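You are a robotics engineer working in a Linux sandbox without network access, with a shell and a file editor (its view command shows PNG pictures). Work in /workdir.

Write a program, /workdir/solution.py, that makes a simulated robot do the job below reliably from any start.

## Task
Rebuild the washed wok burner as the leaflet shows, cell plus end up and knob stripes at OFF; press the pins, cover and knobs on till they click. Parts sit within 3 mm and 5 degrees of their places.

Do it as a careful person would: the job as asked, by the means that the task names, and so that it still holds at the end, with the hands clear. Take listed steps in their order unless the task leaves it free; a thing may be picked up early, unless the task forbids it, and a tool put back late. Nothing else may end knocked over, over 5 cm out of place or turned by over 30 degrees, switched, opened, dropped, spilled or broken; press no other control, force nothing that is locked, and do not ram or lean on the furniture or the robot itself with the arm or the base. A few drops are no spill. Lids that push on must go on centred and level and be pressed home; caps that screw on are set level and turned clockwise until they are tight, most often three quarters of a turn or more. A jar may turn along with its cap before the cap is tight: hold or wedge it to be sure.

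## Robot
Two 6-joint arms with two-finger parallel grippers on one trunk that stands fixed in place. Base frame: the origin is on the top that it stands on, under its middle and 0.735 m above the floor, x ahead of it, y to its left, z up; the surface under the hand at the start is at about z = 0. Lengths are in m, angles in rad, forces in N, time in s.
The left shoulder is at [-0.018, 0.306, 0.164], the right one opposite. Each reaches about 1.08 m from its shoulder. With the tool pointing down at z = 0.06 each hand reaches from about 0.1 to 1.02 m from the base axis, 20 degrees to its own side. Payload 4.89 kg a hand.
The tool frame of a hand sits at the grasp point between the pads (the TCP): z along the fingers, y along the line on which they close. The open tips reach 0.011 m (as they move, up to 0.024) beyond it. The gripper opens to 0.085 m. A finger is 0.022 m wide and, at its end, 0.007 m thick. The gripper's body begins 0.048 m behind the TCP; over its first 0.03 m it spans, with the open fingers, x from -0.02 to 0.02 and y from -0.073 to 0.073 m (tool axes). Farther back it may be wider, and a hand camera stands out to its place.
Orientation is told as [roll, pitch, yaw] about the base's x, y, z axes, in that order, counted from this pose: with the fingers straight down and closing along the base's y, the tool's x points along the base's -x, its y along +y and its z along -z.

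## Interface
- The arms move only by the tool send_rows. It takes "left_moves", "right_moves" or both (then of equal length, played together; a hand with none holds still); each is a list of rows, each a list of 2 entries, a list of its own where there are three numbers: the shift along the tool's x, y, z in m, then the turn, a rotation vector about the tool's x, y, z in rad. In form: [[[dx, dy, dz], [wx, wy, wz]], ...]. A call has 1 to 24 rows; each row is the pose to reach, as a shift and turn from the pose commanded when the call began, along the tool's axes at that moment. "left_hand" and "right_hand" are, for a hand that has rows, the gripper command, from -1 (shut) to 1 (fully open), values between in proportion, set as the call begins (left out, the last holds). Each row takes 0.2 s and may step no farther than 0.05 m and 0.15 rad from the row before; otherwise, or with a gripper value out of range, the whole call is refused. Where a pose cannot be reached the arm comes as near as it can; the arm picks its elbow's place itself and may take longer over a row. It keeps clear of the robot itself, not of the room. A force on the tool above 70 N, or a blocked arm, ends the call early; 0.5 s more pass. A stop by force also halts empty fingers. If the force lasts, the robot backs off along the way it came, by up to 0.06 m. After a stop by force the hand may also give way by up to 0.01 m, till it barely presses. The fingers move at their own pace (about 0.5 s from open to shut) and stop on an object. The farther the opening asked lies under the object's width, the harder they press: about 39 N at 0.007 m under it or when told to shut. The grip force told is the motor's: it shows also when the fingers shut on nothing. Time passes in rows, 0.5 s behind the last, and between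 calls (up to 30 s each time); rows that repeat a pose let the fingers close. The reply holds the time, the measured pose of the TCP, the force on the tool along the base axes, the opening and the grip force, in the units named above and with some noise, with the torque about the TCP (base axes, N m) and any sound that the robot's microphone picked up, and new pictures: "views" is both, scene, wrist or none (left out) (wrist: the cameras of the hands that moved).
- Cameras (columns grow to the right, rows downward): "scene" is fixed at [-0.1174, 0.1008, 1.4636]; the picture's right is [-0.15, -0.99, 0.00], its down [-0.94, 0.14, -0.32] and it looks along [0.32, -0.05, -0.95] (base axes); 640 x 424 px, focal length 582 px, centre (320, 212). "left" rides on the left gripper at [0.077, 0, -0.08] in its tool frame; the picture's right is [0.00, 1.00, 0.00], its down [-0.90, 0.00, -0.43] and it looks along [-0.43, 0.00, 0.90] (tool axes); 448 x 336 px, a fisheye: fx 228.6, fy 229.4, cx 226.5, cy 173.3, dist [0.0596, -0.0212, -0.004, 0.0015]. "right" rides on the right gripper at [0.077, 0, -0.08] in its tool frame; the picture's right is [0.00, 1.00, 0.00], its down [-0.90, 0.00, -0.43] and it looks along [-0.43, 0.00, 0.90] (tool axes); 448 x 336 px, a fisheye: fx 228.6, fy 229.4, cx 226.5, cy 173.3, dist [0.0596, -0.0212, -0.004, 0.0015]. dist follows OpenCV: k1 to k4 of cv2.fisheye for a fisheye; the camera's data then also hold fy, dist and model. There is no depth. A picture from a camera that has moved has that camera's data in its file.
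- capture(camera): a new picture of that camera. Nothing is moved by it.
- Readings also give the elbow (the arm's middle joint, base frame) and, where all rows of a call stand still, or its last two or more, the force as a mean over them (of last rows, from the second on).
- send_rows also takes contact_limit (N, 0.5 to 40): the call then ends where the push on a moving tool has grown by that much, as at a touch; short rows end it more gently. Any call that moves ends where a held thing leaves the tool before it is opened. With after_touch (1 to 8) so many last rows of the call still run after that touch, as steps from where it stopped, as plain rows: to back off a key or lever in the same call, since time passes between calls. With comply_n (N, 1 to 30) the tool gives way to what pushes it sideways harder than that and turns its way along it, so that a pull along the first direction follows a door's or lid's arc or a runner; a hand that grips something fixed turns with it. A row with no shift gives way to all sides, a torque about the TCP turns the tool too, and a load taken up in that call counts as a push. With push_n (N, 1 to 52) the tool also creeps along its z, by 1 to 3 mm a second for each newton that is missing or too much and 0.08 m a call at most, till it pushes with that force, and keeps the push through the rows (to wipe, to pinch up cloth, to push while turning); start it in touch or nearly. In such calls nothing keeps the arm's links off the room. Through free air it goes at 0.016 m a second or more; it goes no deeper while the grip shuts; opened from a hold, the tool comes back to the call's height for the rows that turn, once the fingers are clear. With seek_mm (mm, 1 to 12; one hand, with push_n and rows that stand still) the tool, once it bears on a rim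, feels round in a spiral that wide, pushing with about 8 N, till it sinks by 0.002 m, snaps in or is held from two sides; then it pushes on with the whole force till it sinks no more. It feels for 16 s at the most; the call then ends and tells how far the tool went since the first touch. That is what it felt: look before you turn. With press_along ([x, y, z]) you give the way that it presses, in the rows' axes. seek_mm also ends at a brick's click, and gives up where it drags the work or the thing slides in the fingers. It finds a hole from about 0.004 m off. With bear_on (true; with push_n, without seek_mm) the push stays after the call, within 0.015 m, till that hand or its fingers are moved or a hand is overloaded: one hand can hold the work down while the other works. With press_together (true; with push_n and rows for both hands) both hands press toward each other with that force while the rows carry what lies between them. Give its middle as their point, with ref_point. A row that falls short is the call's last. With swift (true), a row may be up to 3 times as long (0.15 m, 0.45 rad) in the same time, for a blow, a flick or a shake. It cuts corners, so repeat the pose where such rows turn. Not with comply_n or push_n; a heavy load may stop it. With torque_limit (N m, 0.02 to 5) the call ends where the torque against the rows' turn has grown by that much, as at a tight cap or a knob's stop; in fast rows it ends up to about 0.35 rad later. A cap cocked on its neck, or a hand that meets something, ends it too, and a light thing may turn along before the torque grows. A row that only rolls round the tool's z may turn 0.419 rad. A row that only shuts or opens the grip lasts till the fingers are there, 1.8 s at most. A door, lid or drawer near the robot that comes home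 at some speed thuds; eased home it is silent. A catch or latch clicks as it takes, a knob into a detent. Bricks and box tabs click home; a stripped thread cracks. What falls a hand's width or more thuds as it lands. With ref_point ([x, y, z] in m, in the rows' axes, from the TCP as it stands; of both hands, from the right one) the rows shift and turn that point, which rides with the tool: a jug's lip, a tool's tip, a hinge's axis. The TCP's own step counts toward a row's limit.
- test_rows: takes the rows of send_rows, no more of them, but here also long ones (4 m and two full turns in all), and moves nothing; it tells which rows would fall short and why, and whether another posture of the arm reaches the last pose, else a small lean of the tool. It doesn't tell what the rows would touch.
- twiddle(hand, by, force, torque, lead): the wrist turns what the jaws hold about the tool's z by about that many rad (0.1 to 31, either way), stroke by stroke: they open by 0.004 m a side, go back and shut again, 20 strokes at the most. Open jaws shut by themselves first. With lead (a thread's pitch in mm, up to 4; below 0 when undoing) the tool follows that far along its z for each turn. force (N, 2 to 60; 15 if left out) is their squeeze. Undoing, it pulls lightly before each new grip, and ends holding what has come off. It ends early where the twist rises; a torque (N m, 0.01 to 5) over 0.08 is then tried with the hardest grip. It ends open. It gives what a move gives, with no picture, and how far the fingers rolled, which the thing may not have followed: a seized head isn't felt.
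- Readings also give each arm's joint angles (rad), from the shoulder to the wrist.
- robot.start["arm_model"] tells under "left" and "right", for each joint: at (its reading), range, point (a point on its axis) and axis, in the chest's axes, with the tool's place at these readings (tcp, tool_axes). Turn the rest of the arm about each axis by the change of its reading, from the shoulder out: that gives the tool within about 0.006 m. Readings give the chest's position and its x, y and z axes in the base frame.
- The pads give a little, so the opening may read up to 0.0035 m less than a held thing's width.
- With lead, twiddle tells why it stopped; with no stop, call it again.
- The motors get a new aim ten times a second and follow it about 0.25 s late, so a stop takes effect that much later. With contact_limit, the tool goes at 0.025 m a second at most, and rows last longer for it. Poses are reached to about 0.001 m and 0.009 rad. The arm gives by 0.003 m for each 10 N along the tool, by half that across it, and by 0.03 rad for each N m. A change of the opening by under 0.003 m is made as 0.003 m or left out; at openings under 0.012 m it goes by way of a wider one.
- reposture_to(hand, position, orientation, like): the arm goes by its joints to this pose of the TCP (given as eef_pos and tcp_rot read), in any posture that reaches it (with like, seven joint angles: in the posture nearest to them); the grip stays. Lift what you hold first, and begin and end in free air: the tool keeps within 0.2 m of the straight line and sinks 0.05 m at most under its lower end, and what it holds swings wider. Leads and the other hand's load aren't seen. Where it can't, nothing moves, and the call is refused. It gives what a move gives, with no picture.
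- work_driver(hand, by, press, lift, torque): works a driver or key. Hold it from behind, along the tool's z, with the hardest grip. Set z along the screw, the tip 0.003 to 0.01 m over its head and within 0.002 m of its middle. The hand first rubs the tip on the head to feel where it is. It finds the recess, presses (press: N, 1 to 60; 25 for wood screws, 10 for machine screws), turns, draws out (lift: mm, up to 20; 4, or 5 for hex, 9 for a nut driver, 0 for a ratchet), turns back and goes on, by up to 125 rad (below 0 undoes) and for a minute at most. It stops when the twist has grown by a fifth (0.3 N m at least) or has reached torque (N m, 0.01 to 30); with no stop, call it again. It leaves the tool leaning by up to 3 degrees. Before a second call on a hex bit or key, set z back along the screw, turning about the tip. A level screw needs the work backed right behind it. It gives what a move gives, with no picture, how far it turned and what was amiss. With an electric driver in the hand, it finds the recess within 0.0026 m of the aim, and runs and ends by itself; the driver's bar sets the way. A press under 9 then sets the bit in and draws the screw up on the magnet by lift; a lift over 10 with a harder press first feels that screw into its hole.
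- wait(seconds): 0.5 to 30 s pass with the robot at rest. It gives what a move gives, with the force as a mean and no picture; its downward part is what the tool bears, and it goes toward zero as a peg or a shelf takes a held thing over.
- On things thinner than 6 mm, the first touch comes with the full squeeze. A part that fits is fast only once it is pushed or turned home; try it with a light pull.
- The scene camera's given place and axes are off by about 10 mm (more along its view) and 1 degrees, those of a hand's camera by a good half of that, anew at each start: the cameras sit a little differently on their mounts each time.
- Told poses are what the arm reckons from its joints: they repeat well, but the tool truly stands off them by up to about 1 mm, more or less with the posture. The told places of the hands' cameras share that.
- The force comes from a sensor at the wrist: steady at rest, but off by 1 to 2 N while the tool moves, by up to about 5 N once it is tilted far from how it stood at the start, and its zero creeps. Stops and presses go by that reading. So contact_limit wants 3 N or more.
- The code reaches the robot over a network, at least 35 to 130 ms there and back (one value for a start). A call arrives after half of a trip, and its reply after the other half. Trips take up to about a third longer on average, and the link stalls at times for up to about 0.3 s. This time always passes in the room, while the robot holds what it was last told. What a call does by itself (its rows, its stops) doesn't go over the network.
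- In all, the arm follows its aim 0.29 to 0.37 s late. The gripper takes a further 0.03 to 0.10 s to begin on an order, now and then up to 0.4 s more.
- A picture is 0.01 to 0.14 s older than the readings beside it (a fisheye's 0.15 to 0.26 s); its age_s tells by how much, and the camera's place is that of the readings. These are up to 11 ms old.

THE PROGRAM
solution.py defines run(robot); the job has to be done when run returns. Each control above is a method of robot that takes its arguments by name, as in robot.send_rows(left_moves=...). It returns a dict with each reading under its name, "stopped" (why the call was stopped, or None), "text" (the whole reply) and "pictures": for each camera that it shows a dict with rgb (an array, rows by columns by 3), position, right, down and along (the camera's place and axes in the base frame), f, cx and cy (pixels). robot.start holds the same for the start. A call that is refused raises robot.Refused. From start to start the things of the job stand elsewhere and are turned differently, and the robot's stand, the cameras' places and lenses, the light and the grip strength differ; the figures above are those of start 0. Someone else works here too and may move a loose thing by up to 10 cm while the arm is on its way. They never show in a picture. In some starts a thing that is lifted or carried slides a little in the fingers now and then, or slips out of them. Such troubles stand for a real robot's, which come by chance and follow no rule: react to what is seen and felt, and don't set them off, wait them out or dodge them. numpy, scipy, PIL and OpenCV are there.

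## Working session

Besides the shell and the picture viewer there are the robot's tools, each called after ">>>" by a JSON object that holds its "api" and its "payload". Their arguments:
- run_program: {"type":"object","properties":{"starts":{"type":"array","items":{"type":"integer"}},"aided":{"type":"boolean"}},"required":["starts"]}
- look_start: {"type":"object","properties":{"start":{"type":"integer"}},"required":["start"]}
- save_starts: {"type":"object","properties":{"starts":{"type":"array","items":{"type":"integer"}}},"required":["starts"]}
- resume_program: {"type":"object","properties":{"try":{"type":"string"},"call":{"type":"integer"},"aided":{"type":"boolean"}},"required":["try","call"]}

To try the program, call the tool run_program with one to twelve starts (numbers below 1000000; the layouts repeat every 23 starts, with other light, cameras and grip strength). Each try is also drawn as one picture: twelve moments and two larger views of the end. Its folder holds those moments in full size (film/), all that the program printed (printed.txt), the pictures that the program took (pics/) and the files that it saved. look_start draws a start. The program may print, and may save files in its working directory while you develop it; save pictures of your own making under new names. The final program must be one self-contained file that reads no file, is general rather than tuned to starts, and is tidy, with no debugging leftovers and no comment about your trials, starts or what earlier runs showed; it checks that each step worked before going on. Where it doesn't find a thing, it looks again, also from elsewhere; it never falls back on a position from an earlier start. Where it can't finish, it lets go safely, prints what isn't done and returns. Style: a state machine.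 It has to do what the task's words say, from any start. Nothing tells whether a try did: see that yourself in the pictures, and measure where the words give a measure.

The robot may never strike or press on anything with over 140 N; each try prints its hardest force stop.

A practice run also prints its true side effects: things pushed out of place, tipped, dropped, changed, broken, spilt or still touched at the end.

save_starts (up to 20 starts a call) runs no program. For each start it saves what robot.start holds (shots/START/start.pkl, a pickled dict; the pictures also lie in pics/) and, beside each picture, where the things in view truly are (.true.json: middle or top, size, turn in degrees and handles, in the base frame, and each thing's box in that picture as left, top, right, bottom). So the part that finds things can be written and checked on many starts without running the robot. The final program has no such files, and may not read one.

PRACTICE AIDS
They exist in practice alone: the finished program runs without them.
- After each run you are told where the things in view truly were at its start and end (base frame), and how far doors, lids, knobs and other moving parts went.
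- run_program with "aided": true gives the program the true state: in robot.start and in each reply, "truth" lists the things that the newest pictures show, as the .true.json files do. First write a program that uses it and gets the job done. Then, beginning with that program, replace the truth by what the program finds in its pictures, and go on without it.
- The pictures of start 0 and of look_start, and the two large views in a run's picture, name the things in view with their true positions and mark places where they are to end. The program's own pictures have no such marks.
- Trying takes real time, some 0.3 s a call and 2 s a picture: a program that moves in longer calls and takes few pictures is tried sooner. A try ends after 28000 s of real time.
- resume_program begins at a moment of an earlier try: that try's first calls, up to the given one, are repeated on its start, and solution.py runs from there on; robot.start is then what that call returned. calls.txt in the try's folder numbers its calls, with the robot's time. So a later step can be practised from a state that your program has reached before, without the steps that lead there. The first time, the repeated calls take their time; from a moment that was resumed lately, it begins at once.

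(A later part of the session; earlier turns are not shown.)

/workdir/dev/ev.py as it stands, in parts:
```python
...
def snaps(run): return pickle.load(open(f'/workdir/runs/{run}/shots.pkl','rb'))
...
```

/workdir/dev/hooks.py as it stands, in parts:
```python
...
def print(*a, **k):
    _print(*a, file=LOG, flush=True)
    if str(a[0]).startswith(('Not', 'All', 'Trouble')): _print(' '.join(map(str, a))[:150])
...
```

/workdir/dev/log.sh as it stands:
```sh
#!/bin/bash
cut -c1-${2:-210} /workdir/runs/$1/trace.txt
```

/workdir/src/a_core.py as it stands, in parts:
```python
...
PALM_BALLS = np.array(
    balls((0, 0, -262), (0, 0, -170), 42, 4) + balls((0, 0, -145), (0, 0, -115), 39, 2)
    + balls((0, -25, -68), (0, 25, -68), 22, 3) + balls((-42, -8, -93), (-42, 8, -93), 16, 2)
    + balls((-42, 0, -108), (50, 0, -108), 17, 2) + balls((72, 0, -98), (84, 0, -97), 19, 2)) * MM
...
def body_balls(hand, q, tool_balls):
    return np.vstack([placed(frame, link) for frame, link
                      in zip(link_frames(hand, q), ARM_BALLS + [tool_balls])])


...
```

>>> {"api": "run_program", "payload": {"starts": [46,68,24,25,26,28,33,35,37,38,39,40]}}

```text
start 46: the program ran to its end; ended at 806 s after 422 calls; force stops 0; side effects: none; picture: runs/014_start46/film.png
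truly, at the start (base frame, m): wok burner case middle [0.292, 0.069, 0.05], turned -95.0 degrees; blue drip pan middle [0.42, 0.346, 0.01], turned -92.0 degrees; burner head middle [0.196, 0.298, 0.022], turned -72.0 degrees; brass flame ring middle [0.227, 0.469, 0.008], turned -112.0 degrees; brass centre burner middle [0.238, -0.278, 0.019], turned -62.0 degrees; red cell middle [0.328, -0.295, 0.039], turned -90.0 degrees; wok support arm middle [0.414, -0.144, 0.04], turned 0.0 degrees; wok support arm middle [0.414, -0.192, 0.04], turned 0.0 degrees; wok support arm middle [0.414, -0.24, 0.04], turned 0.0 degrees; wok support arm middle [0.414, -0.288, 0.04], turned 0.0 degrees; wok support arm middle [0.414, -0.336, 0.04], turned 0.0 degrees; chrome bezel middle [0.238, -0.14, 0.02], turned -90.0 degrees; chrome bezel middle [0.238, -0.212, 0.02], turned -90.0 degrees; cell cover middle [0.628, -0.156, 0.011], turned -20.0 degrees; white spark pin middle [0.186, -0.42, 0.022], turned -110.0 degrees; black gas knob middle [0.104, -0.144, 0.012], turned -15.0 degrees
truly, at the end (base frame, m): wok burner case middle [0.292, 0.069, 0.05], turned -95.0 degrees; blue drip pan middle [0.327, 0.066, 0.08], turned -137.0 degrees; burner head middle [0.327, 0.066, 0.092], turned -93.0 degrees; brass flame ring middle [0.328, 0.066, 0.1], turned -144.0 degrees; brass centre burner middle [0.327, 0.066, 0.117], turned -35.0 degrees; wok support arm middle [0.421, 0.058, 0.102], turned -5.0 degrees; wok support arm middle [0.254, 0.128, 0.102], turned 139.0 degrees; wok support arm middle [0.349, -0.026, 0.102], turned -76.0 degrees; wok support arm middle [0.246, 0.016, 0.102], turned -149.0 degrees; wok support arm middle [0.363, 0.153, 0.102], turned 68.0 degrees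; chrome bezel middle [0.169, 0.063, 0.075], turned -82.0 degrees; chrome bezel middle [0.163, -0.013, 0.075], turned -65.0 degrees; cell cover middle [0.183, 0.176, 0.086], turned -22.0 degrees; white spark pin middle [0.312, 0.126, 0.093], turned -39.0 degrees; black gas knob middle [0.169, 0.064, 0.091], turned -95.0 degrees; copper flame sensor middle [0.303, 0.009, 0.093], turned -112.0 degrees
Trouble with the support arm: the hand was stopped: stopped in row 5 (left hand): the held thing left the tool; the commanded pose is now the measured
Trouble with the cell: the left arm was stopped on its way: stopped in row 5 (left hand): the held thing left the tool; the commanded pose is now the 
Trouble with the cell: there is no way to grip it
All parts are in place.

start 68: the program ran to its end; ended at 859 s after 427 calls; force stops 0; side effects: none; picture: runs/014_start68/film.png
truly, at the start (base frame, m): wok burner case middle [0.307, -0.118, 0.05], turned -90.0 degrees; blue drip pan middle [0.419, 0.142, 0.01], turned 178.0 degrees; burner head middle [0.215, 0.086, 0.022], turned -87.0 degrees; brass flame ring middle [0.111, 0.22, 0.008], turned -6.0 degrees; brass centre burner middle [0.328, -0.445, 0.019], turned -90.0 degrees; red cell middle [0.328, -0.495, 0.039], turned -90.0 degrees; wok support arm middle [0.414, -0.344, 0.04], turned 0.0 degrees; wok support arm middle [0.414, -0.392, 0.04], turned 0.0 degrees; wok support arm middle [0.414, -0.44, 0.04], turned 0.0 degrees; wok support arm middle [0.414, -0.488, 0.04], turned 0.0 degrees; wok support arm middle [0.414, -0.536, 0.04], turned 0.0 degrees; chrome bezel middle [0.238, -0.34, 0.02], turned -90.0 degrees; chrome bezel middle [0.238, -0.412, 0.02], turned -90.0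 degrees; cell cover middle [0.379, -0.644, 0.011], turned -123.0 degrees; white spark pin middle [0.45, -0.313, 0.019], turned -78.0 degrees; black gas knob middle [0.254, -0.479, 0.02], turned -39.0 degrees
truly, at the end (base frame, m): wok burner case middle [0.307, -0.118, 0.05], turned -90.0 degrees; blue drip pan middle [0.342, -0.118, 0.08], turned 164.0 degrees; burner head middle [0.342, -0.118, 0.092], turned -120.0 degrees; brass flame ring middle [0.341, -0.118, 0.1], turned -20.0 degrees; brass centre burner middle [0.342, -0.118, 0.117], turned -72.0 degrees; red cell middle [0.189, -0.02, 0.059], turned 10.0 degrees; wok support arm middle [0.265, -0.062, 0.102], turned 144.0 degrees; wok support arm middle [0.371, -0.207, 0.102], turned -72.0 degrees; wok support arm middle [0.265, -0.174, 0.102], turned -144.0 degrees; wok support arm middle [0.37, -0.027, 0.102], turned 72.0 degrees; wok support arm middle [0.437, -0.118, 0.102], turned 1.0 degrees; chrome bezel middle [0.186, -0.21, 0.075], turned -29.0 degrees; chrome bezel middle [0.185, -0.134, 0.075], turned 44.0 degrees; cell cover middle [0.189, -0.021, 0.086], turned -14.0 degrees; white spark pin middle [0.323, -0.059, 0.093], turned 146.0 degrees; black gas knob middle [0.185, -0.211, 0.091], turned -90.0 degrees
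Trouble with the white spark pin: there is no way to grip it
Trouble with the white spark pin: there is no way to grip it
All parts are in place.

start 24: the program ran to its end; ended at 666 s after 382 calls; force stops 0; side effects: none; picture: runs/014_start24/film.png
truly, at the start (base frame, m): wok burner case middle [0.304, 0.161, 0.05], turned -93.0 degrees; blue drip pan middle [0.428, 0.45, 0.01], turned -90.0 degrees; burner head middle [0.221, 0.39, 0.022], turned 22.0 degrees; brass flame ring middle [0.171, 0.562, 0.008], turned -143.0 degrees; brass centre burner middle [0.349, -0.062, 0.019], turned -116.0 degrees; red cell middle [0.364, -0.193, 0.039], turned -91.0 degrees; wok support arm middle [0.453, -0.043, 0.04], turned -1.0 degrees; wok support arm middle [0.452, -0.091, 0.04], turned -1.0 degrees; wok support arm middle [0.451, -0.139, 0.04], turned -1.0 degrees; wok support arm middle [0.45, -0.187, 0.04], turned -1.0 degrees; wok support arm middle [0.449, -0.235, 0.04], turned -1.0 degrees; chrome bezel middle [0.277, -0.036, 0.02], turned -91.0 degrees; chrome bezel middle [0.276, -0.108, 0.02], turned -91.0 degrees; cell cover middle [0.401, -0.345, 0.011], turned -71.0 degrees; white spark pin middle [0.53, -0.053, 0.022], turned -50.0 degrees; black gas knob middle [0.227, -0.18, 0.018], turned -65.0 degrees
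truly, at the end (base frame, m): wok burner case middle [0.304, 0.161, 0.05], turned -93.0 degrees; blue drip pan middle [0.339, 0.16, 0.08], turned -122.0 degrees; burner head middle [0.339, 0.159, 0.092], turned -23.0 degrees; brass flame ring middle [0.339, 0.16, 0.1], turned 106.0 degrees; brass centre burner middle [0.339, 0.158, 0.117], turned -104.0 degrees; wok support arm middle [0.363, 0.069, 0.102], turned -74.0 degrees; wok support arm middle [0.372, 0.248, 0.102], turned 69.0 degrees; wok support arm middle [0.265, 0.219, 0.102], turned 141.0 degrees; wok support arm middle [0.26, 0.108, 0.102], turned -147.0 degrees; wok support arm middle [0.434, 0.156, 0.102], turned -3.0 degrees; chrome bezel middle [0.181, 0.152, 0.075], turned -46.0 degrees; chrome bezel middle [0.178, 0.075, 0.075], turned -65.0 degrees; cell cover middle [0.192, 0.265, 0.086], turned 1.0 degrees; white spark pin middle [0.323, 0.219, 0.093], turned -36.0 degrees; black gas knob middle [0.178, 0.075, 0.091], turned -92.0 degrees; copper flame sensor middle [0.317, 0.102, 0.093], turned 79.0 degrees
All parts are in place.

start 25: the program ran to its end; ended at 704 s after 394 calls; force stops 0; side effects: none; picture: runs/014_start25/film.png
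truly, at the start (base frame, m): wok burner case middle [0.308, -0.13, 0.05], turned -96.0 degrees; blue drip pan middle [0.415, 0.175, 0.01], turned -96.0 degrees; burner head middle [0.186, 0.143, 0.022], turned -81.0 degrees; brass flame ring middle [0.186, 0.3, 0.008], turned -24.0 degrees; brass centre burner middle [0.31, -0.363, 0.019], turned -112.0 degrees; red cell middle [0.328, -0.495, 0.039], turned -90.0 degrees; wok support arm middle [0.414, -0.344, 0.04], turned 0.0 degrees; wok support arm middle [0.414, -0.392, 0.04], turned 0.0 degrees; wok support arm middle [0.414, -0.44, 0.04], turned 0.0 degrees; wok support arm middle [0.414, -0.488, 0.04], turned 0.0 degrees; wok support arm middle [0.414, -0.536, 0.04], turned 0.0 degrees; chrome bezel middle [0.238, -0.34, 0.02], turned -90.0 degrees; chrome bezel middle [0.238, -0.412, 0.02], turned -90.0 degrees; cell cover middle [0.595, -0.555, 0.011], turned -85.0 degrees; white spark pin middle [0.298, -0.538, 0.03], turned -152.0 degrees; black gas knob middle [0.238, -0.48, 0.02], turned -55.0 degrees
truly, at the end (base frame, m): wok burner case middle [0.308, -0.13, 0.05], turned -96.0 degrees; blue drip pan middle [0.344, -0.133, 0.08], turned -119.0 degrees; burner head middle [0.343, -0.134, 0.092], turned -116.0 degrees; brass flame ring middle [0.344, -0.134, 0.1], turned -71.0 degrees; brass centre burner middle [0.344, -0.134, 0.117], turned -71.0 degrees; wok support arm middle [0.382, -0.048, 0.102], turned 66.0 degrees; wok support arm middle [0.274, -0.071, 0.102], turned 138.0 degrees; wok support arm middle [0.261, -0.18, 0.102], turned -150.0 degrees; wok support arm middle [0.362, -0.227, 0.102], turned -78.0 degrees; wok support arm middle [0.436, -0.144, 0.102], turned -7.0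 degrees; chrome bezel middle [0.186, -0.131, 0.075], turned -94.0 degrees; chrome bezel middle [0.178, -0.208, 0.075], turned -97.0 degrees; cell cover middle [0.202, -0.02, 0.086], turned -38.0 degrees; white spark pin middle [0.33, -0.074, 0.093], turned -67.0 degrees; black gas knob middle [0.185, -0.132, 0.091], turned -96.0 degrees; copper flame sensor middle [0.318, -0.19, 0.093], turned -54.0 degrees
Trouble with the cell cover: it is no longer where it was
All parts are in place.

start 26: the program ran to its end; ended at 729 s after 402 calls; force stops 0; side effects: none; picture: runs/014_start26/film.png
truly, at the start (base frame, m): wok burner case middle [0.307, -0.034, 0.05], turned 91.0 degrees; blue drip pan middle [0.409, 0.282, 0.01], turned -90.0 degrees; burner head middle [0.214, 0.189, 0.022], turned 52.0 degrees; brass flame ring middle [0.03, 0.225, 0.008], turned -177.0 degrees; brass centre burner middle [0.401, -0.332, 0.019], turned -86.0 degrees; red cell middle [0.395, -0.394, 0.039], turned -98.0 degrees; wok support arm middle [0.5, -0.256, 0.04], turned -8.0 degrees; wok support arm middle [0.494, -0.303, 0.04], turned -8.0 degrees; wok support arm middle [0.487, -0.351, 0.04], turned -8.0 degrees; wok support arm middle [0.481, -0.398, 0.04], turned -8.0 degrees; wok support arm middle [0.474, -0.446, 0.04], turned -8.0 degrees; chrome bezel middle [0.327, -0.228, 0.02], turned -98.0 degrees; chrome bezel middle [0.317, -0.299, 0.02], turned -98.0 degrees; cell cover middle [0.198, -0.458, 0.011], turned -106.0 degrees; white spark pin middle [0.563, -0.26, 0.03], turned 159.0 degrees; black gas knob middle [0.321, -0.399, 0.02], turned -31.0 degrees
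truly, at the end (base frame, m): wok burner case middle [0.307, -0.034, 0.05], turned 91.0 degrees; blue drip pan middle [0.272, -0.034, 0.08], turned -116.0 degrees; burner head middle [0.272, -0.035, 0.092], turned 38.0 degrees; brass flame ring middle [0.272, -0.035, 0.1], turned -164.0 degrees; brass centre burner middle [0.273, -0.035, 0.117], turned -83.0 degrees; red cell middle [0.425, -0.131, 0.059], turned -36.0 degrees; wok support arm middle [0.245, -0.125, 0.102], turned -107.0 degrees; wok support arm middle [0.348, 0.022, 0.102], turned 37.0 degrees; wok support arm middle [0.242, 0.053, 0.102], turned 109.0 degrees; wok support arm middle [0.35, -0.089, 0.102], turned -35.0 degrees; wok support arm middle [0.179, -0.036, 0.102], turned -179.0 degrees; chrome bezel middle [0.429, -0.018, 0.075], turned -120.0 degrees; chrome bezel middle [0.428, 0.059, 0.075], turned -59.0 degrees; cell cover middle [0.426, -0.13, 0.086], turned -44.0 degrees; white spark pin middle [0.292, -0.093, 0.093], turned -168.0 degrees; black gas knob middle [0.429, -0.017, 0.091], turned 91.0 degrees
Trouble with the drip pan: the right arm was stopped on its way: stopped in row 4 (right hand): the held thing left the tool; the commanded pose is no
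All parts are in place.

start 28: the program ran to its end; ended at 1697 s after 640 calls; force stops 0; side effects: none; picture: runs/014_start28/film.png
truly, at the start (base frame, m): wok burner case middle [0.353, -0.035, 0.05], turned -90.0 degrees; blue drip pan middle [0.395, 0.222, 0.01], turned -90.0 degrees; burner head middle [0.095, 0.141, 0.022], turned 119.0 degrees; brass flame ring middle [0.172, 0.315, 0.008], turned 109.0 degrees; brass centre burner middle [0.328, -0.345, 0.019], turned -90.0 degrees; red cell middle [0.328, -0.395, 0.039], turned -90.0 degrees; wok support arm middle [0.414, -0.244, 0.04], turned 0.0 degrees; wok support arm middle [0.414, -0.292, 0.04], turned 0.0 degrees; wok support arm middle [0.414, -0.34, 0.04], turned 0.0 degrees; wok support arm middle [0.414, -0.388, 0.04], turned 0.0 degrees; wok support arm middle [0.414, -0.436, 0.04], turned 0.0 degrees; chrome bezel middle [0.238, -0.24, 0.02], turned -90.0 degrees; chrome bezel middle [0.238, -0.312, 0.02], turned -90.0 degrees; cell cover middle [0.305, -0.219, 0.019], turned 151.0 degrees; white spark pin middle [0.477, -0.379, 0.03], turned 0.0 degrees; black gas knob middle [0.238, -0.38, 0.02], turned -55.0 degrees
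truly, at the end (base frame, m): wok burner case middle [0.353, -0.035, 0.05], turned -90.0 degrees; blue drip pan middle [0.387, -0.036, 0.08], turned -120.0 degrees; burner head middle [0.388, -0.036, 0.092], turned 127.0 degrees; brass flame ring middle [0.388, -0.035, 0.1], turned 73.0 degrees; brass centre burner middle [0.388, -0.035, 0.117], turned -76.0 degrees; wok support arm middle [0.483, -0.036, 0.102], turned 0.0 degrees; wok support arm middle [0.418, 0.054, 0.102], turned 72.0 degrees; wok support arm middle [0.313, 0.02, 0.102], turned 145.0 degrees; wok support arm middle [0.418, -0.124, 0.102], turned -72.0 degrees; wok support arm middle [0.312, -0.091, 0.102], turned -144.0 degrees; chrome bezel middle [0.231, -0.127, 0.075], turned -61.0 degrees; chrome bezel middle [0.231, -0.05, 0.075], turned -105.0 degrees; cell cover middle [0.236, 0.063, 0.086], turned -163.0 degrees; white spark pin middle [0.369, 0.023, 0.093], turned 108.0 degrees; black gas knob middle [0.231, -0.05, 0.091], turned -90.0 degrees; copper flame sensor middle [0.369, -0.094, 0.093], turned -103.0 degrees
Trouble with the survey: the right arm was stopped on its way: stopped in row 16 (right hand): the arm was blocked; the commanded pose is now the meas
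Trouble with the drip pan: the right arm was stopped on its way: stopped in row 2 (right hand): the arm was blocked (upper arm on something outside); 
Trouble with the drip pan: the right arm was stopped on its way: stopped in row 8 (right hand): the arm was blocked; the commanded pose is now the mea
Trouble with the white spark pin: there is no way to grip it
Trouble with the white spark pin: it is no longer where it was
Trouble with the white spark pin: it is no longer where it was
Trouble with the white spark pin: it was not found
Trouble with the white spark pin: the case was not found
Trouble with the flame ring: the hand was stopped: stopped in row 5 (left hand): the held thing left the tool; the commanded pose is now the measured 
Trouble with the flame ring: the hand was stopped: stopped in row 5 (left hand): the held thing left the tool; the commanded pose is now the measured 
All parts are in place.

start 33: the program ran to its end; ended at 716 s after 343 calls; force stops 0; side effects: none; picture: runs/014_start33/film.png
truly, at the start (base frame, m): wok burner case middle [0.33, 0.101, 0.05], turned -90.0 degrees; blue drip pan middle [0.374, 0.396, 0.01], turned -92.0 degrees; burner head middle [0.183, 0.336, 0.022], turned 94.0 degrees; brass flame ring middle [0.193, 0.535, 0.008], turned -177.0 degrees; brass centre burner middle [0.337, -0.197, 0.019], turned -89.0 degrees; red cell middle [0.337, -0.247, 0.039], turned -89.0 degrees; wok support arm middle [0.422, -0.095, 0.04], turned 1.0 degrees; wok support arm middle [0.422, -0.143, 0.04], turned 1.0 degrees; wok support arm middle [0.423, -0.191, 0.04], turned 1.0 degrees; wok support arm middle [0.423, -0.239, 0.04], turned 1.0 degrees; wok support arm middle [0.424, -0.287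, 0.04], turned 1.0 degrees; chrome bezel middle [0.246, -0.093, 0.02], turned -89.0 degrees; chrome bezel middle [0.246, -0.165, 0.02], turned -89.0 degrees; cell cover middle [0.095, -0.055, 0.011], turned 162.0 degrees; white spark pin middle [0.345, -0.37, 0.022], turned 37.0 degrees; black gas knob middle [0.278, -0.234, 0.02], turned 80.0 degrees
truly, at the end (base frame, m): wok burner case middle [0.33, 0.101, 0.05], turned -90.0 degrees; blue drip pan middle [0.366, 0.102, 0.08], turned -103.0 degrees; burner head middle [0.365, 0.102, 0.092], turned 69.0 degrees; brass flame ring middle [0.365, 0.102, 0.1], turned 70.0 degrees; brass centre burner middle [0.365, 0.102, 0.117], turned -38.0 degrees; red cell middle [0.213, 0.199, 0.059], turned -69.0 degrees; wok support arm middle [0.46, 0.102, 0.102], turned 0.0 degrees; wok support arm middle [0.394, 0.192, 0.102], turned 72.0 degrees; wok support arm middle [0.29, 0.047, 0.102], turned -143.0 degrees; wok support arm middle [0.288, 0.157, 0.102], turned 144.0 degrees; wok support arm middle [0.395, 0.012, 0.102], turned -71.0 degrees; chrome bezel middle [0.246, -0.093, 0.02], turned -89.0 degrees; chrome bezel middle [0.246, -0.165, 0.02], turned -89.0 degrees; cell cover middle [0.095, -0.055, 0.011], turned 162.0 degrees; black gas knob middle [0.278, -0.234, 0.02], turned 80.0 degrees; black gas knob middle [0.22, -0.303, 0.02], turned -53.0 degrees
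Trouble with the centre burner: the hand was stopped: stopped in row 5 (left hand): the held thing left the tool; the commanded pose is now the measur
Trouble with the cell cover: there is no way to grip it
Trouble with the cell cover: there is no way to grip it
Trouble with the cell cover: there is no way to grip it
Trouble with the cell cover: there is no way to grip it
Trouble with the cell cover: there is no way to grip it
Trouble with the cell cover: there is no way to grip it
Trouble with the cell cover: there is no way to grip it
Trouble with the cell cover: there is no way to grip it
Trouble with the cell cover: there is no way to grip it
Trouble with the cell cover: there is no way to grip it
Not done: cell cover, bezel, bezel, knob, knob

start 35: the program ran to its end; ended at 678 s after 381 calls; force stops 0; side effects: none; picture: runs/014_start35/film.png
truly, at the start (base frame, m): wok burner case middle [0.34, 0.059, 0.05], turned -91.0 degrees; blue drip pan middle [0.42, 0.348, 0.01], turned -93.0 degrees; burner head middle [0.192, 0.285, 0.022], turned 2.0 degrees; brass flame ring middle [0.224, 0.463, 0.008], turned -165.0 degrees; brass centre burner middle [0.328, -0.245, 0.019], turned -90.0 degrees; red cell middle [0.328, -0.295, 0.039], turned -90.0 degrees; wok support arm middle [0.414, -0.144, 0.04], turned 0.0 degrees; wok support arm middle [0.414, -0.192, 0.04], turned 0.0 degrees; wok support arm middle [0.414, -0.24, 0.04], turned 0.0 degrees; wok support arm middle [0.414, -0.288, 0.04], turned 0.0 degrees; wok support arm middle [0.414, -0.336, 0.04], turned 0.0 degrees; chrome bezel middle [0.238, -0.14, 0.02], turned -90.0 degrees; chrome bezel middle [0.238, -0.212, 0.02], turned -90.0 degrees; cell cover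 middle [0.043, -0.216, 0.011], turned -13.0 degrees; white spark pin middle [0.323, -0.366, 0.03], turned 142.0 degrees; black gas knob middle [0.254, -0.298, 0.02], turned 180.0 degrees
truly, at the end (base frame, m): wok burner case middle [0.34, 0.059, 0.05], turned -91.0 degrees; blue drip pan middle [0.374, 0.059, 0.08], turned -97.0 degrees; burner head middle [0.375, 0.059, 0.092], turned -24.0 degrees; brass flame ring middle [0.375, 0.058, 0.1], turned 163.0 degrees; brass centre burner middle [0.375, 0.058, 0.117], turned -57.0 degrees; wok support arm middle [0.297, 0.004, 0.102], turned -145.0 degrees; wok support arm middle [0.469, 0.057, 0.102], turned -1.0 degrees; wok support arm middle [0.403, -0.033, 0.102], turned -73.0 degrees; wok support arm middle [0.299, 0.115, 0.102], turned 143.0 degrees; wok support arm middle [0.404, 0.148, 0.102], turned 71.0 degrees; chrome bezel middle [0.218, 0.046, 0.075], turned -105.0 degrees; chrome bezel middle [0.216, -0.031, 0.075], turned -61.0 degrees; cell cover middle [0.224, 0.159, 0.086], turned -15.0 degrees; white spark pin middle [0.356, 0.117, 0.093], turned -151.0 degrees; black gas knob middle [0.217, -0.031, 0.091], turned -91.0 degrees; copper flame sensor middle [0.355, 0.001, 0.093], turned 31.0 degrees
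All parts are in place.

start 37: the program ran to its end; ended at 596 s after 250 calls; force stops 0; side effects: none; picture: runs/014_start37/film.png
truly, at the start (base frame, m): wok burner case middle [0.344, 0.17, 0.05], turned -86.0 degrees; blue drip pan middle [0.412, 0.484, 0.01], turned -88.0 degrees; burner head middle [0.23, 0.423, 0.022], turned -92.0 degrees; brass flame ring middle [0.169, 0.611, 0.008], turned -126.0 degrees; brass centre burner middle [0.349, -0.145, 0.019], turned -92.0 degrees; red cell middle [0.337, -0.205, 0.039], turned 128.0 degrees; wok support arm middle [0.439, -0.048, 0.04], turned -2.0 degrees; wok support arm middle [0.437, -0.096, 0.04], turned -2.0 degrees; wok support arm middle [0.436, -0.144, 0.04], turned -2.0 degrees; wok support arm middle [0.434, -0.192, 0.04], turned -2.0 degrees; wok support arm middle [0.432, -0.24, 0.04], turned -2.0 degrees; chrome bezel middle [0.264, -0.037, 0.02], turned -92.0 degrees; chrome bezel middle [0.261, -0.109, 0.02], turned -92.0 degrees; cell cover middle [0.406, -0.366, 0.011], turned 109.0 degrees; white spark pin middle [0.502, -0.062, 0.03], turned -99.0 degrees; black gas knob middle [0.27, -0.184, 0.02], turned 52.0 degrees
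truly, at the end (base frame, m): wok burner case middle [0.344, 0.17, 0.05], turned -86.0 degrees; blue drip pan middle [0.378, 0.172, 0.08], turned -143.0 degrees; burner head middle [0.23, 0.423, 0.022], turned -92.0 degrees; brass flame ring middle [0.169, 0.611, 0.008], turned -126.0 degrees; brass centre burner middle [0.349, -0.145, 0.019], turned -92.0 degrees; red cell middle [0.307, -0.211, 0.039], turned 125.0 degrees; wok support arm middle [0.439, -0.048, 0.04], turned -2.0 degrees; wok support arm middle [0.437, -0.096, 0.04], turned -2.0 degrees; wok support arm middle [0.436, -0.144, 0.04], turned -2.0 degrees; wok support arm middle [0.434, -0.192, 0.04], turned -2.0 degrees; wok support arm middle [0.432, -0.24, 0.04], turned -2.0 degrees; chrome bezel middle [0.264, -0.037, 0.02], turned -92.0 degrees; chrome bezel middle [0.261, -0.109, 0.02], turned -92.0 degrees; cell cover middle [0.406, -0.366, 0.011], turned 109.0 degrees; white spark pin middle [0.356, 0.23, 0.093], turned -68.0 degrees; black gas knob middle [0.27, -0.184, 0.02], turned 52.0 degrees
Trouble with the copper flame sensor: the hand was stopped: stopped in row 5 (left hand): the held thing left the tool; the commanded pose is now the 
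Trouble with the copper flame sensor: there is no way to grip it
Trouble with the copper flame sensor: there is no way to grip it
Trouble with the copper flame sensor: there is no way to grip it
Trouble with the copper flame sensor: there is no way to grip it
Trouble with the copper flame sensor: there is no way to grip it
Trouble with the copper flame sensor: there is no way to grip it
Trouble with the copper flame sensor: there is no way to grip it
Trouble with the copper flame sensor: there is no way to grip it
Trouble with the copper flame sensor: there is no way to grip it
Not done: copper flame sensor, burner head, flame ring, centre burner, support arm, support arm, support arm, support arm, support arm, cell, cell cov

start 38: the program ran to its end; ended at 804 s after 420 calls; force stops 0; side effects: none; picture: runs/014_start38/film.png
truly, at the start (base frame, m): wok burner case middle [0.34, -0.145, 0.05], turned -91.0 degrees; blue drip pan middle [0.38, 0.173, 0.01], turned -100.0 degrees; burner head middle [0.134, 0.112, 0.022], turned -140.0 degrees; brass flame ring middle [0.177, 0.295, 0.008], turned 89.0 degrees; brass centre burner middle [0.302, -0.452, 0.019], turned 84.0 degrees; red cell middle [0.316, -0.521, 0.039], turned -93.0 degrees; wok support arm middle [0.411, -0.375, 0.04], turned -3.0 degrees; wok support arm middle [0.408, -0.423, 0.04], turned -3.0 degrees; wok support arm middle [0.405, -0.471, 0.04], turned -3.0 degrees; wok support arm middle [0.402, -0.519, 0.04], turned -3.0 degrees; wok support arm middle [0.399, -0.567, 0.04], turned -3.0 degrees; chrome bezel middle [0.235, -0.361, 0.02], turned -93.0 degrees; chrome bezel middle [0.231, -0.433, 0.02], turned -93.0 degrees; cell cover middle [0.63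, -0.32, 0.011], turned -110.0 degrees; white spark pin middle [0.15, -0.548, 0.022], turned 37.0 degrees; black gas knob middle [0.227, -0.501, 0.02], turned -58.0 degrees
truly, at the end (base frame, m): wok burner case middle [0.34, -0.145, 0.05], turned -91.0 degrees; blue drip pan middle [0.374, -0.144, 0.08], turned -133.0 degrees; burner head middle [0.375, -0.145, 0.092], turned 170.0 degrees; brass flame ring middle [0.375, -0.146, 0.1], turned 44.0 degrees; brass centre burner middle [0.374, -0.144, 0.117], turned 143.0 degrees; red cell middle [0.225, -0.045, 0.059], turned 9.0 degrees; wok support arm middle [0.469, -0.148, 0.102], turned -1.0 degrees; wok support arm middle [0.406, -0.057, 0.102], turned 71.0 degrees; wok support arm middle [0.3, -0.089, 0.102], turned 143.0 degrees; wok support arm middle [0.298, -0.2, 0.102], turned -146.0 degrees; wok support arm middle [0.402, -0.235, 0.102], turned -73.0 degrees; chrome bezel middle [0.218, -0.158, 0.075], turned -106.0 degrees; chrome bezel middle [0.217, -0.234, 0.075], turned 1.0 degrees; cell cover middle [0.225, -0.045, 0.086], turned -68.0 degrees; black gas knob middle [0.218, -0.158, 0.091], turned -91.0 degrees; black gas knob middle [0.216, -0.235, 0.091], turned -91.0 degrees
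Trouble with the copper flame sensor: it did not go in
Trouble with the copper flame sensor: it did not go in
All parts are in place.

start 39: the program ran to its end; ended at 587 s after 256 calls; force stops 0; side effects: none; picture: runs/014_start39/film.png
truly, at the start (base frame, m): wok burner case middle [0.351, 0.171, 0.05], turned -89.0 degrees; blue drip pan middle [0.428, 0.45, 0.01], turned -90.0 degrees; burner head middle [0.215, 0.39, 0.022], turned -69.0 degrees; brass flame ring middle [0.231, 0.559, 0.008], turned -35.0 degrees; brass centre burner middle [0.231, -0.085, 0.019], turned 97.0 degrees; red cell middle [0.247, -0.212, 0.039], turned -94.0 degrees; wok support arm middle [0.344, -0.068, 0.04], turned -4.0 degrees; wok support arm middle [0.34, -0.116, 0.04], turned -4.0 degrees; wok support arm middle [0.337, -0.164, 0.04], turned -4.0 degrees; wok support arm middle [0.333, -0.212, 0.04], turned -4.0 degrees; wok support arm middle [0.329, -0.26, 0.04], turned -4.0 degrees; chrome bezel middle [0.169, -0.051, 0.02], turned -94.0 degrees; chrome bezel middle [0.163, -0.123, 0.02], turned -94.0 degrees; cell cover middle [0.43, -0.051, 0.015], turned -149.0 degrees; white spark pin middle [0.483, -0.299, 0.022], turned 20.0 degrees; black gas knob middle [0.158, -0.19, 0.02], turned -59.0 degrees
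truly, at the end (base frame, m): wok burner case middle [0.351, 0.171, 0.05], turned -89.0 degrees; blue drip pan middle [0.386, 0.171, 0.08], turned -132.0 degrees; burner head middle [0.215, 0.39, 0.022], turned -69.0 degrees; brass flame ring middle [0.231, 0.559, 0.008], turned -35.0 degrees; brass centre burner middle [0.231, -0.085, 0.019], turned 97.0 degrees; red cell middle [0.247, -0.212, 0.039], turned -94.0 degrees; wok support arm middle [0.344, -0.068, 0.04], turned -4.0 degrees; wok support arm middle [0.34, -0.116, 0.04], turned -4.0 degrees; wok support arm middle [0.337, -0.164, 0.04], turned -4.0 degrees; wok support arm middle [0.333, -0.212, 0.04], turned -4.0 degrees; wok support arm middle [0.329, -0.26, 0.04], turned -4.0 degrees; chrome bezel middle [0.169, -0.051, 0.02], turned -94.0 degrees; chrome bezel middle [0.163, -0.123, 0.02], turned -94.0 degrees; cell cover middle [0.43, -0.051, 0.015], turned -149.0 degrees; white spark pin middle [0.366, 0.23, 0.093], turned 83.0 degrees; black gas knob middle [0.158, -0.19, 0.02], turned -59.0 degrees
Trouble with the copper flame sensor: there is no way to grip it
Trouble with the copper flame sensor: there is no way to grip it
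Trouble with the copper flame sensor: there is no way to grip it
Trouble with the copper flame sensor: there is no way to grip it
Trouble with the copper flame sensor: there is no way to grip it
Trouble with the copper flame sensor: there is no way to grip it
Trouble with the copper flame sensor: there is no way to grip it
Trouble with the copper flame sensor: there is no way to grip it
Trouble with the copper flame sensor: there is no way to grip it
Trouble with the copper flame sensor: there is no way to grip it
Not done: copper flame sensor, burner head, flame ring, centre burner, support arm, support arm, support arm, support arm, support arm, cell, cell cov

start 40: the program ran to its end; ended at 691 s after 385 calls; force stops 0; side effects: none; picture: runs/014_start40/film.png
truly, at the start (base frame, m): wok burner case middle [0.351, 0.101, 0.05], turned -91.0 degrees; blue drip pan middle [0.399, 0.386, 0.01], turned -95.0 degrees; burner head middle [0.106, 0.223, 0.022], turned -80.0 degrees; brass flame ring middle [0.179, 0.513, 0.008], turned 178.0 degrees; brass centre burner middle [0.302, -0.167, 0.019], turned 11.0 degrees; red cell middle [0.329, -0.241, 0.039], turned -90.0 degrees; wok support arm middle [0.414, -0.09, 0.04], turned 0.0 degrees; wok support arm middle [0.415, -0.138, 0.04], turned 0.0 degrees; wok support arm middle [0.415, -0.186, 0.04], turned 0.0 degrees; wok support arm middle [0.415, -0.234, 0.04], turned 0.0 degrees; wok support arm middle [0.415, -0.282, 0.04], turned 0.0 degrees; chrome bezel middle [0.238, -0.086, 0.02], turned -90.0 degrees; chrome bezel middle [0.239, -0.158, 0.02], turned -90.0 degrees; cell cover middle [0.593, -0.291, 0.011], turned -180.0 degrees; white spark pin middle [0.368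, -0.347, 0.022], turned 149.0 degrees; black gas knob middle [0.187, -0.218, 0.017], turned -15.0 degrees
truly, at the end (base frame, m): wok burner case middle [0.351, 0.101, 0.05], turned -91.0 degrees; blue drip pan middle [0.386, 0.101, 0.08], turned -135.0 degrees; burner head middle [0.385, 0.101, 0.092], turned -63.0 degrees; brass flame ring middle [0.385, 0.101, 0.1], turned 68.0 degrees; brass centre burner middle [0.386, 0.101, 0.117], turned 39.0 degrees; red cell middle [0.234, 0.2, 0.059], turned -67.0 degrees; wok support arm middle [0.414, 0.011, 0.102], turned -73.0 degrees; wok support arm middle [0.416, 0.191, 0.102], turned 71.0 degrees; wok support arm middle [0.31, 0.158, 0.102], turned 143.0 degrees; wok support arm middle [0.48, 0.1, 0.102], turned -1.0 degrees; wok support arm middle [0.308, 0.046, 0.102], turned -144.0 degrees; chrome bezel middle [0.229, 0.011, 0.075], turned -88.0 degrees; chrome bezel middle [0.229, 0.088, 0.075], turned -57.0 degrees; cell cover middle [0.235, 0.2, 0.086], turned -149.0 degrees; white spark pin middle [0.367, 0.16, 0.093], turned -168.0 degrees; black gas knob middle [0.228, 0.01, 0.091], turned -91.0 degrees
All parts are in place.
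```

```bash
cd /workdir; for s in 33 37 39 68 46; do echo == $s; bash dev/log.sh 014_start$s 150 | grep -v "snap [0-9]\|look" | grep -B4 -A6 -m1 "no way to grip" | grep -v "^    --"; bash dev/log.sh 014_start$s 150 | grep -A30 -m1 "no way" | grep "TAKEN\|plan\|hold" | head -5; done; grep "^   copper\|^   cell cover" runs/014_start3[379]/trace.txt
```

```text
== 33
    Next: cell cover
    plan cell cover None inf
Trouble with the cell cover: there is no way to grip it
    Next: cell cover
    cell cover 0.86 [ 94. -55.  10.] 0.0 TAKEN
    cell cover 0.86 [ 94. -55.  10.] 0.0 TAKEN
    plan cell cover None inf
    cell cover 0.85 [ 94. -54.  10.] 0.0 TAKEN
    plan cell cover None inf
== 37
    copper flame sensor 0.68 [326. -35.  14.] 1.57 TAKEN
    plan copper flame sensor None inf
Trouble with the copper flame sensor: there is no way to grip it
    Next: copper flame sensor
    bezel 0.85 [ 261. -109.   20.] 0.0 
    bezel 0.82 [264. -36.  20.] 0.0 TAKEN
    bezel 0.82 [264. -36.  20.] 0.0 TAKEN
    copper flame sensor 0.55 [327. -35.  14.] 1.48 TAKEN
    plan copper flame sensor None inf
== 39
    copper flame sensor 0.68 [ 250. -315.    5.] 1.58 TAKEN
    copper flame sensor 0.45 [ 250. -316.    6.] 1.57 
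    plan copper flame sensor None inf
Trouble with the copper flame sensor: there is no way to grip it
    Next: copper flame sensor
    copper flame sensor 0.46 [ 250. -316.    6.] 1.48 
    copper flame sensor 0.43 [ 250. -320.    5.] 1.37 
== 68
    white spark pin 0.44 [ 261. -417.   17.] 1.25 
    white spark pin 0.43 [ 277. -493.   20.] 1.06 
    plan white spark pin None inf
Trouble with the white spark pin: there is no way to grip it
    Next: white spark pin
    support arm 0.8 [ 413. -344.   40.] 0.0 
    support arm 0.7 [ 413. -488.   40.] 0.0 TAKEN
    support arm 0.7 [ 413. -488.   40.] 0.0 TAKEN
    support arm 0.68 [ 413. -440.   40.] 0.0 TAKEN
    white spark pin 0.52 [ 414. -362.   13.] 1.57 TAKEN
    plan white spark pin None inf
== 46
    cell 0.53 [ 271. -294.   24.] 1.57 
    cell 0.53 [ 271. -294.   24.] 1.57 TAKEN
    plan cell None inf
Trouble with the cell: there is no way to grip it
    Next: cell
    cell 0.69 [ 272. -294.   24.] 1.55 TAKEN
    cell 0.69 [ 272. -294.   24.] 1.55 TAKEN
    plan cell left 6.71
    hold [-0.0035  0.0129 -0.0738] [ 0.5477 -0.4202  1.7705] 0.055
runs/014_start33/trace.txt:   copper flame sensor (array([ 200.8, -251.7,   21.3]), 0.0)
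runs/014_start33/trace.txt:   cell cover (array([ 95.4, -54.1,  11.9]), 0.05)
runs/014_start37/trace.txt:   copper flame sensor (array([320.5, -12.1,  29.4]), 0.0)
runs/014_start37/trace.txt:   cell cover (array([ 405.7, -366.7,   10.1]), 0.0)
runs/014_start39/trace.txt:   copper flame sensor None
runs/014_start39/trace.txt:   cell cover (array([430.6, -52.3,  15.4]), 0.22)
```

```bash
cd /workdir && bash dev/log.sh 014_start28 220 | grep -v " 0\.[0-9]* \[.*\] [0-9.]* *\(TAKEN\)\?$" | grep -n -B3 -A1 "^Trouble\|^case" | cut -c1-200 | head -90
```

```text
34-    [snap 16 right]
35-    look right [ 0.21 -0.27  0.17] 7.57 223.3
36-    [snap 17 right]
37:Trouble with the survey: the right arm was stopped on its way: stopped in row 16 (right hand): the arm was blocked; the commanded pose is now the measured one
38-    -- recover 90.9
39-    -- choose 90.9
40-    Next: drip pan
41-    -- search 90.9
42:Trouble with the drip pan: the right arm was stopped on its way: stopped in row 2 (right hand): the arm was blocked (upper arm on something outside); the commanded pose is now the measured one
43-    -- recover 93.0
44-    -- choose 93.0
45-    Next: drip pan
46-    -- search 93.0
47:Trouble with the drip pan: the right arm was stopped on its way: stopped in row 8 (right hand): the arm was blocked; the commanded pose is now the measured one
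48-    -- recover 95.4
--
111-    Next: white spark pin
112-    -- reach 218.0
113-    plan white spark pin None inf
114:Trouble with the white spark pin: there is no way to grip it
115-    -- recover 218.0
--
175-    down None [-0.3899 -0.5786 -0.3159] [ 0.4 -0.5  0.2]
176-    [snap 64 right]
177-    confirm [-0.8  2.6 -0. ] 0.22
178:Trouble with the white spark pin: it is no longer where it was
179-    -- recover 477.0
--
211-    hold [ 0.0138  0.0037 -0.0451] [ 0.573   0.0754 -2.8266] 0.021
212-    [snap 78 right]
213-    confirm [ 0.2 -2.   0. ] 0.13
214:Trouble with the white spark pin: it is no longer where it was
215-    -- recover 640.9
--
272-    [snap 105 left]
273-    look left [0.04 0.16 0.1 ] 2.77 409.4
274-    [snap 106 left]
275:Trouble with the white spark pin: it was not found
276-    -- recover 893.7
--
293-    calibrate left 0.1794 [0.0886 0.1987] -2.3939
294-    calibrate left 0.252 [0.1755 0.1077] -0.0604
295-    calibrate left 0.1794 [0.0886 0.1987] -2.3939
296:Trouble with the white spark pin: the case was not found
297-    -- recover 924.9
--
373-    [snap 136 right]
374-    look left [ 0.59 -0.18  0.1 ] 0.67 113.0
375-    [snap 137 left]
376:case [ 0.3884 -0.0355  0.    ] 0.0014328750089035297 walls -0.7420000000000002 0.6700000000000002 0.7460000000000001 cpu 1279.740543725
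377-   drip pan (array([388.4, -35.5,  80. ]), 0.0)
--
502-    down None [ 0.2103 -0.1023  0.0137] [-0.3  0.7  1.3]
503-    [snap 157 left]
504-    confirm [0.6 0.4 0. ] 0.77
505:Trouble with the flame ring: the hand was stopped: stopped in row 5 (left hand): the held thing left the tool; the commanded pose is now the measured one
506-    -- recover 1218.2
--
523-    down None [-0.3524 -0.0833  0.319 ] [-0.1  0.8  1. ]
524-    [snap 162 left]
525-    confirm [0.3 0.2 0. ] 0.78
526:Trouble with the flame ring: the hand was stopped: stopped in row 5 (left hand): the held thing left the tool; the commanded pose is now the measured one
527-    -- recover 1259.5
```

```bash
cd /workdir && cat > /tmp/a.py <<'EOF'
exec(open('/workdir/dev/ev.py').read())
SS=snaps('014_start28')
for i in (0,1,4,8,12,14,15,16,17,18,19,20):
    s=SS[i]; B=body_balls('right',s['q']['right'],PALM_BALLS); j=np.argmin(B[:,1]-B[:,3]); print(i,s['hand'],s['state'],np.round(s['walls'],3),None if s['leaflet'] is None else s['leaflet'][:2,3],s['q']['right'].round(2),s['pose'][:3,3].round(2),(B[j]).round(2))
EOF
python3 /tmp/a.py; sed -n 1,60p runs/014_start28/calls.txt | tail -22 | cut -c1-150; ls runs/014_start28 runs/014_start28/film
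```

```text
0 left survey [-0.595  0.52   0.7  ] None [-0.62 -0.43  1.86  1.43  1.57 -0.62] [ 0.38 -0.05  0.33] [ 0.22 -0.55  0.6   0.04]
1 right survey [-0.595  0.52   0.7  ] None [-0.62 -0.43  1.86  1.43  1.57 -0.62] [ 0.39 -0.49  0.36] [ 0.22 -0.55  0.6   0.04]
4 left survey [-0.595  0.52   0.7  ] None [ 0.   -0.45  1.1   0.65  1.57  0.  ] [ 0.25 -0.21  0.27] [ 0.06 -0.42  0.06  0.06]
8 left survey [-0.738  0.67   0.746] None [ 0.   -0.45  1.1   0.65  1.57  0.  ] [0.55 0.04 0.18] [ 0.06 -0.42  0.06  0.06]
12 right survey [-0.738  0.67   0.746] [0.546 0.226] [0.52 0.2  1.44 1.6  1.8  1.78] [ 0.51 -0.07  0.31] [ 0.06 -0.42  0.06  0.06]
14 right survey [-0.738  0.67   0.746] [0.546 0.226] [-0.02 -0.23  1.99  1.84  1.3  -1.31] [ 0.47 -0.23  0.28] [ 0.06 -0.42  0.06  0.06]
15 right survey [-0.744  0.668  0.746] [0.546 0.226] [-0.85 -0.2   2.29  2.25  1.24 -1.1 ] [ 0.48 -0.57  0.18] [ 0.22 -0.62  0.39  0.04]
16 right survey [-0.742  0.668  0.746] [0.546 0.226] [-0.45 -0.82  2.52  1.91  1.91  0.98] [ 0.29 -0.47  0.2 ] [ 0.12 -0.47  0.41  0.04]
17 right survey [-0.742  0.668  0.746] [0.546 0.226] [ 0.5  -0.41  2.32  1.51  1.88  2.53] [ 0.21 -0.27  0.17] [-0.1  -0.48  0.55  0.06]
18 right search [-0.742  0.668  0.746] [0.546 0.226] [0.75 0.15 1.82 1.92 1.95 1.7 ] [ 0.41 -0.04  0.2 ] [ 0.06 -0.42  0.06  0.06]
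19 right search [-0.742  0.668  0.746] [0.546 0.226] [1.04 0.56 1.35 1.54 2.24 2.12] [0.39 0.11 0.18] [ 0.06 -0.42  0.06  0.06]
20 right search [-0.742  0.668  0.746] [0.546 0.226] [0.61 0.57 1.23 1.21 1.97 2.61] [ 0.5  -0.06  0.19] [ 0.06 -0.42  0.06  0.06]
39 86.7 s capture
40 90.9 s send_rows
41 93.0 s send_rows
42 95.4 s send_rows
43 99.6 s send_rows
44 99.7 s capture
45 102.2 s send_rows
46 102.3 s capture
47 105.4 s send_rows
48 105.4 s capture
49 136.1 s send_rows
50 136.2 s capture
51 139.9 s send_rows
52 140.0 s capture
53 143.1 s send_rows
54 143.1 s capture
55 156.2 s send_rows
56 156.2 s capture
57 160.2 s send_rows
58 160.3 s capture
59 162.8 s send_rows
60 162.9 s capture
runs/014_start28:
calls.txt
film
film.png
pics
printed.txt
shots.pkl
solution.py
trace.txt

runs/014_start28/film:
00_0s.png
01_30s.png
02_74s.png
03_105s.png
04_206s.png
05_326s.png
06_523s.png
07_686s.png
08_976s.png
09_1212s.png
10_1580s.png
11_1697s.png
```

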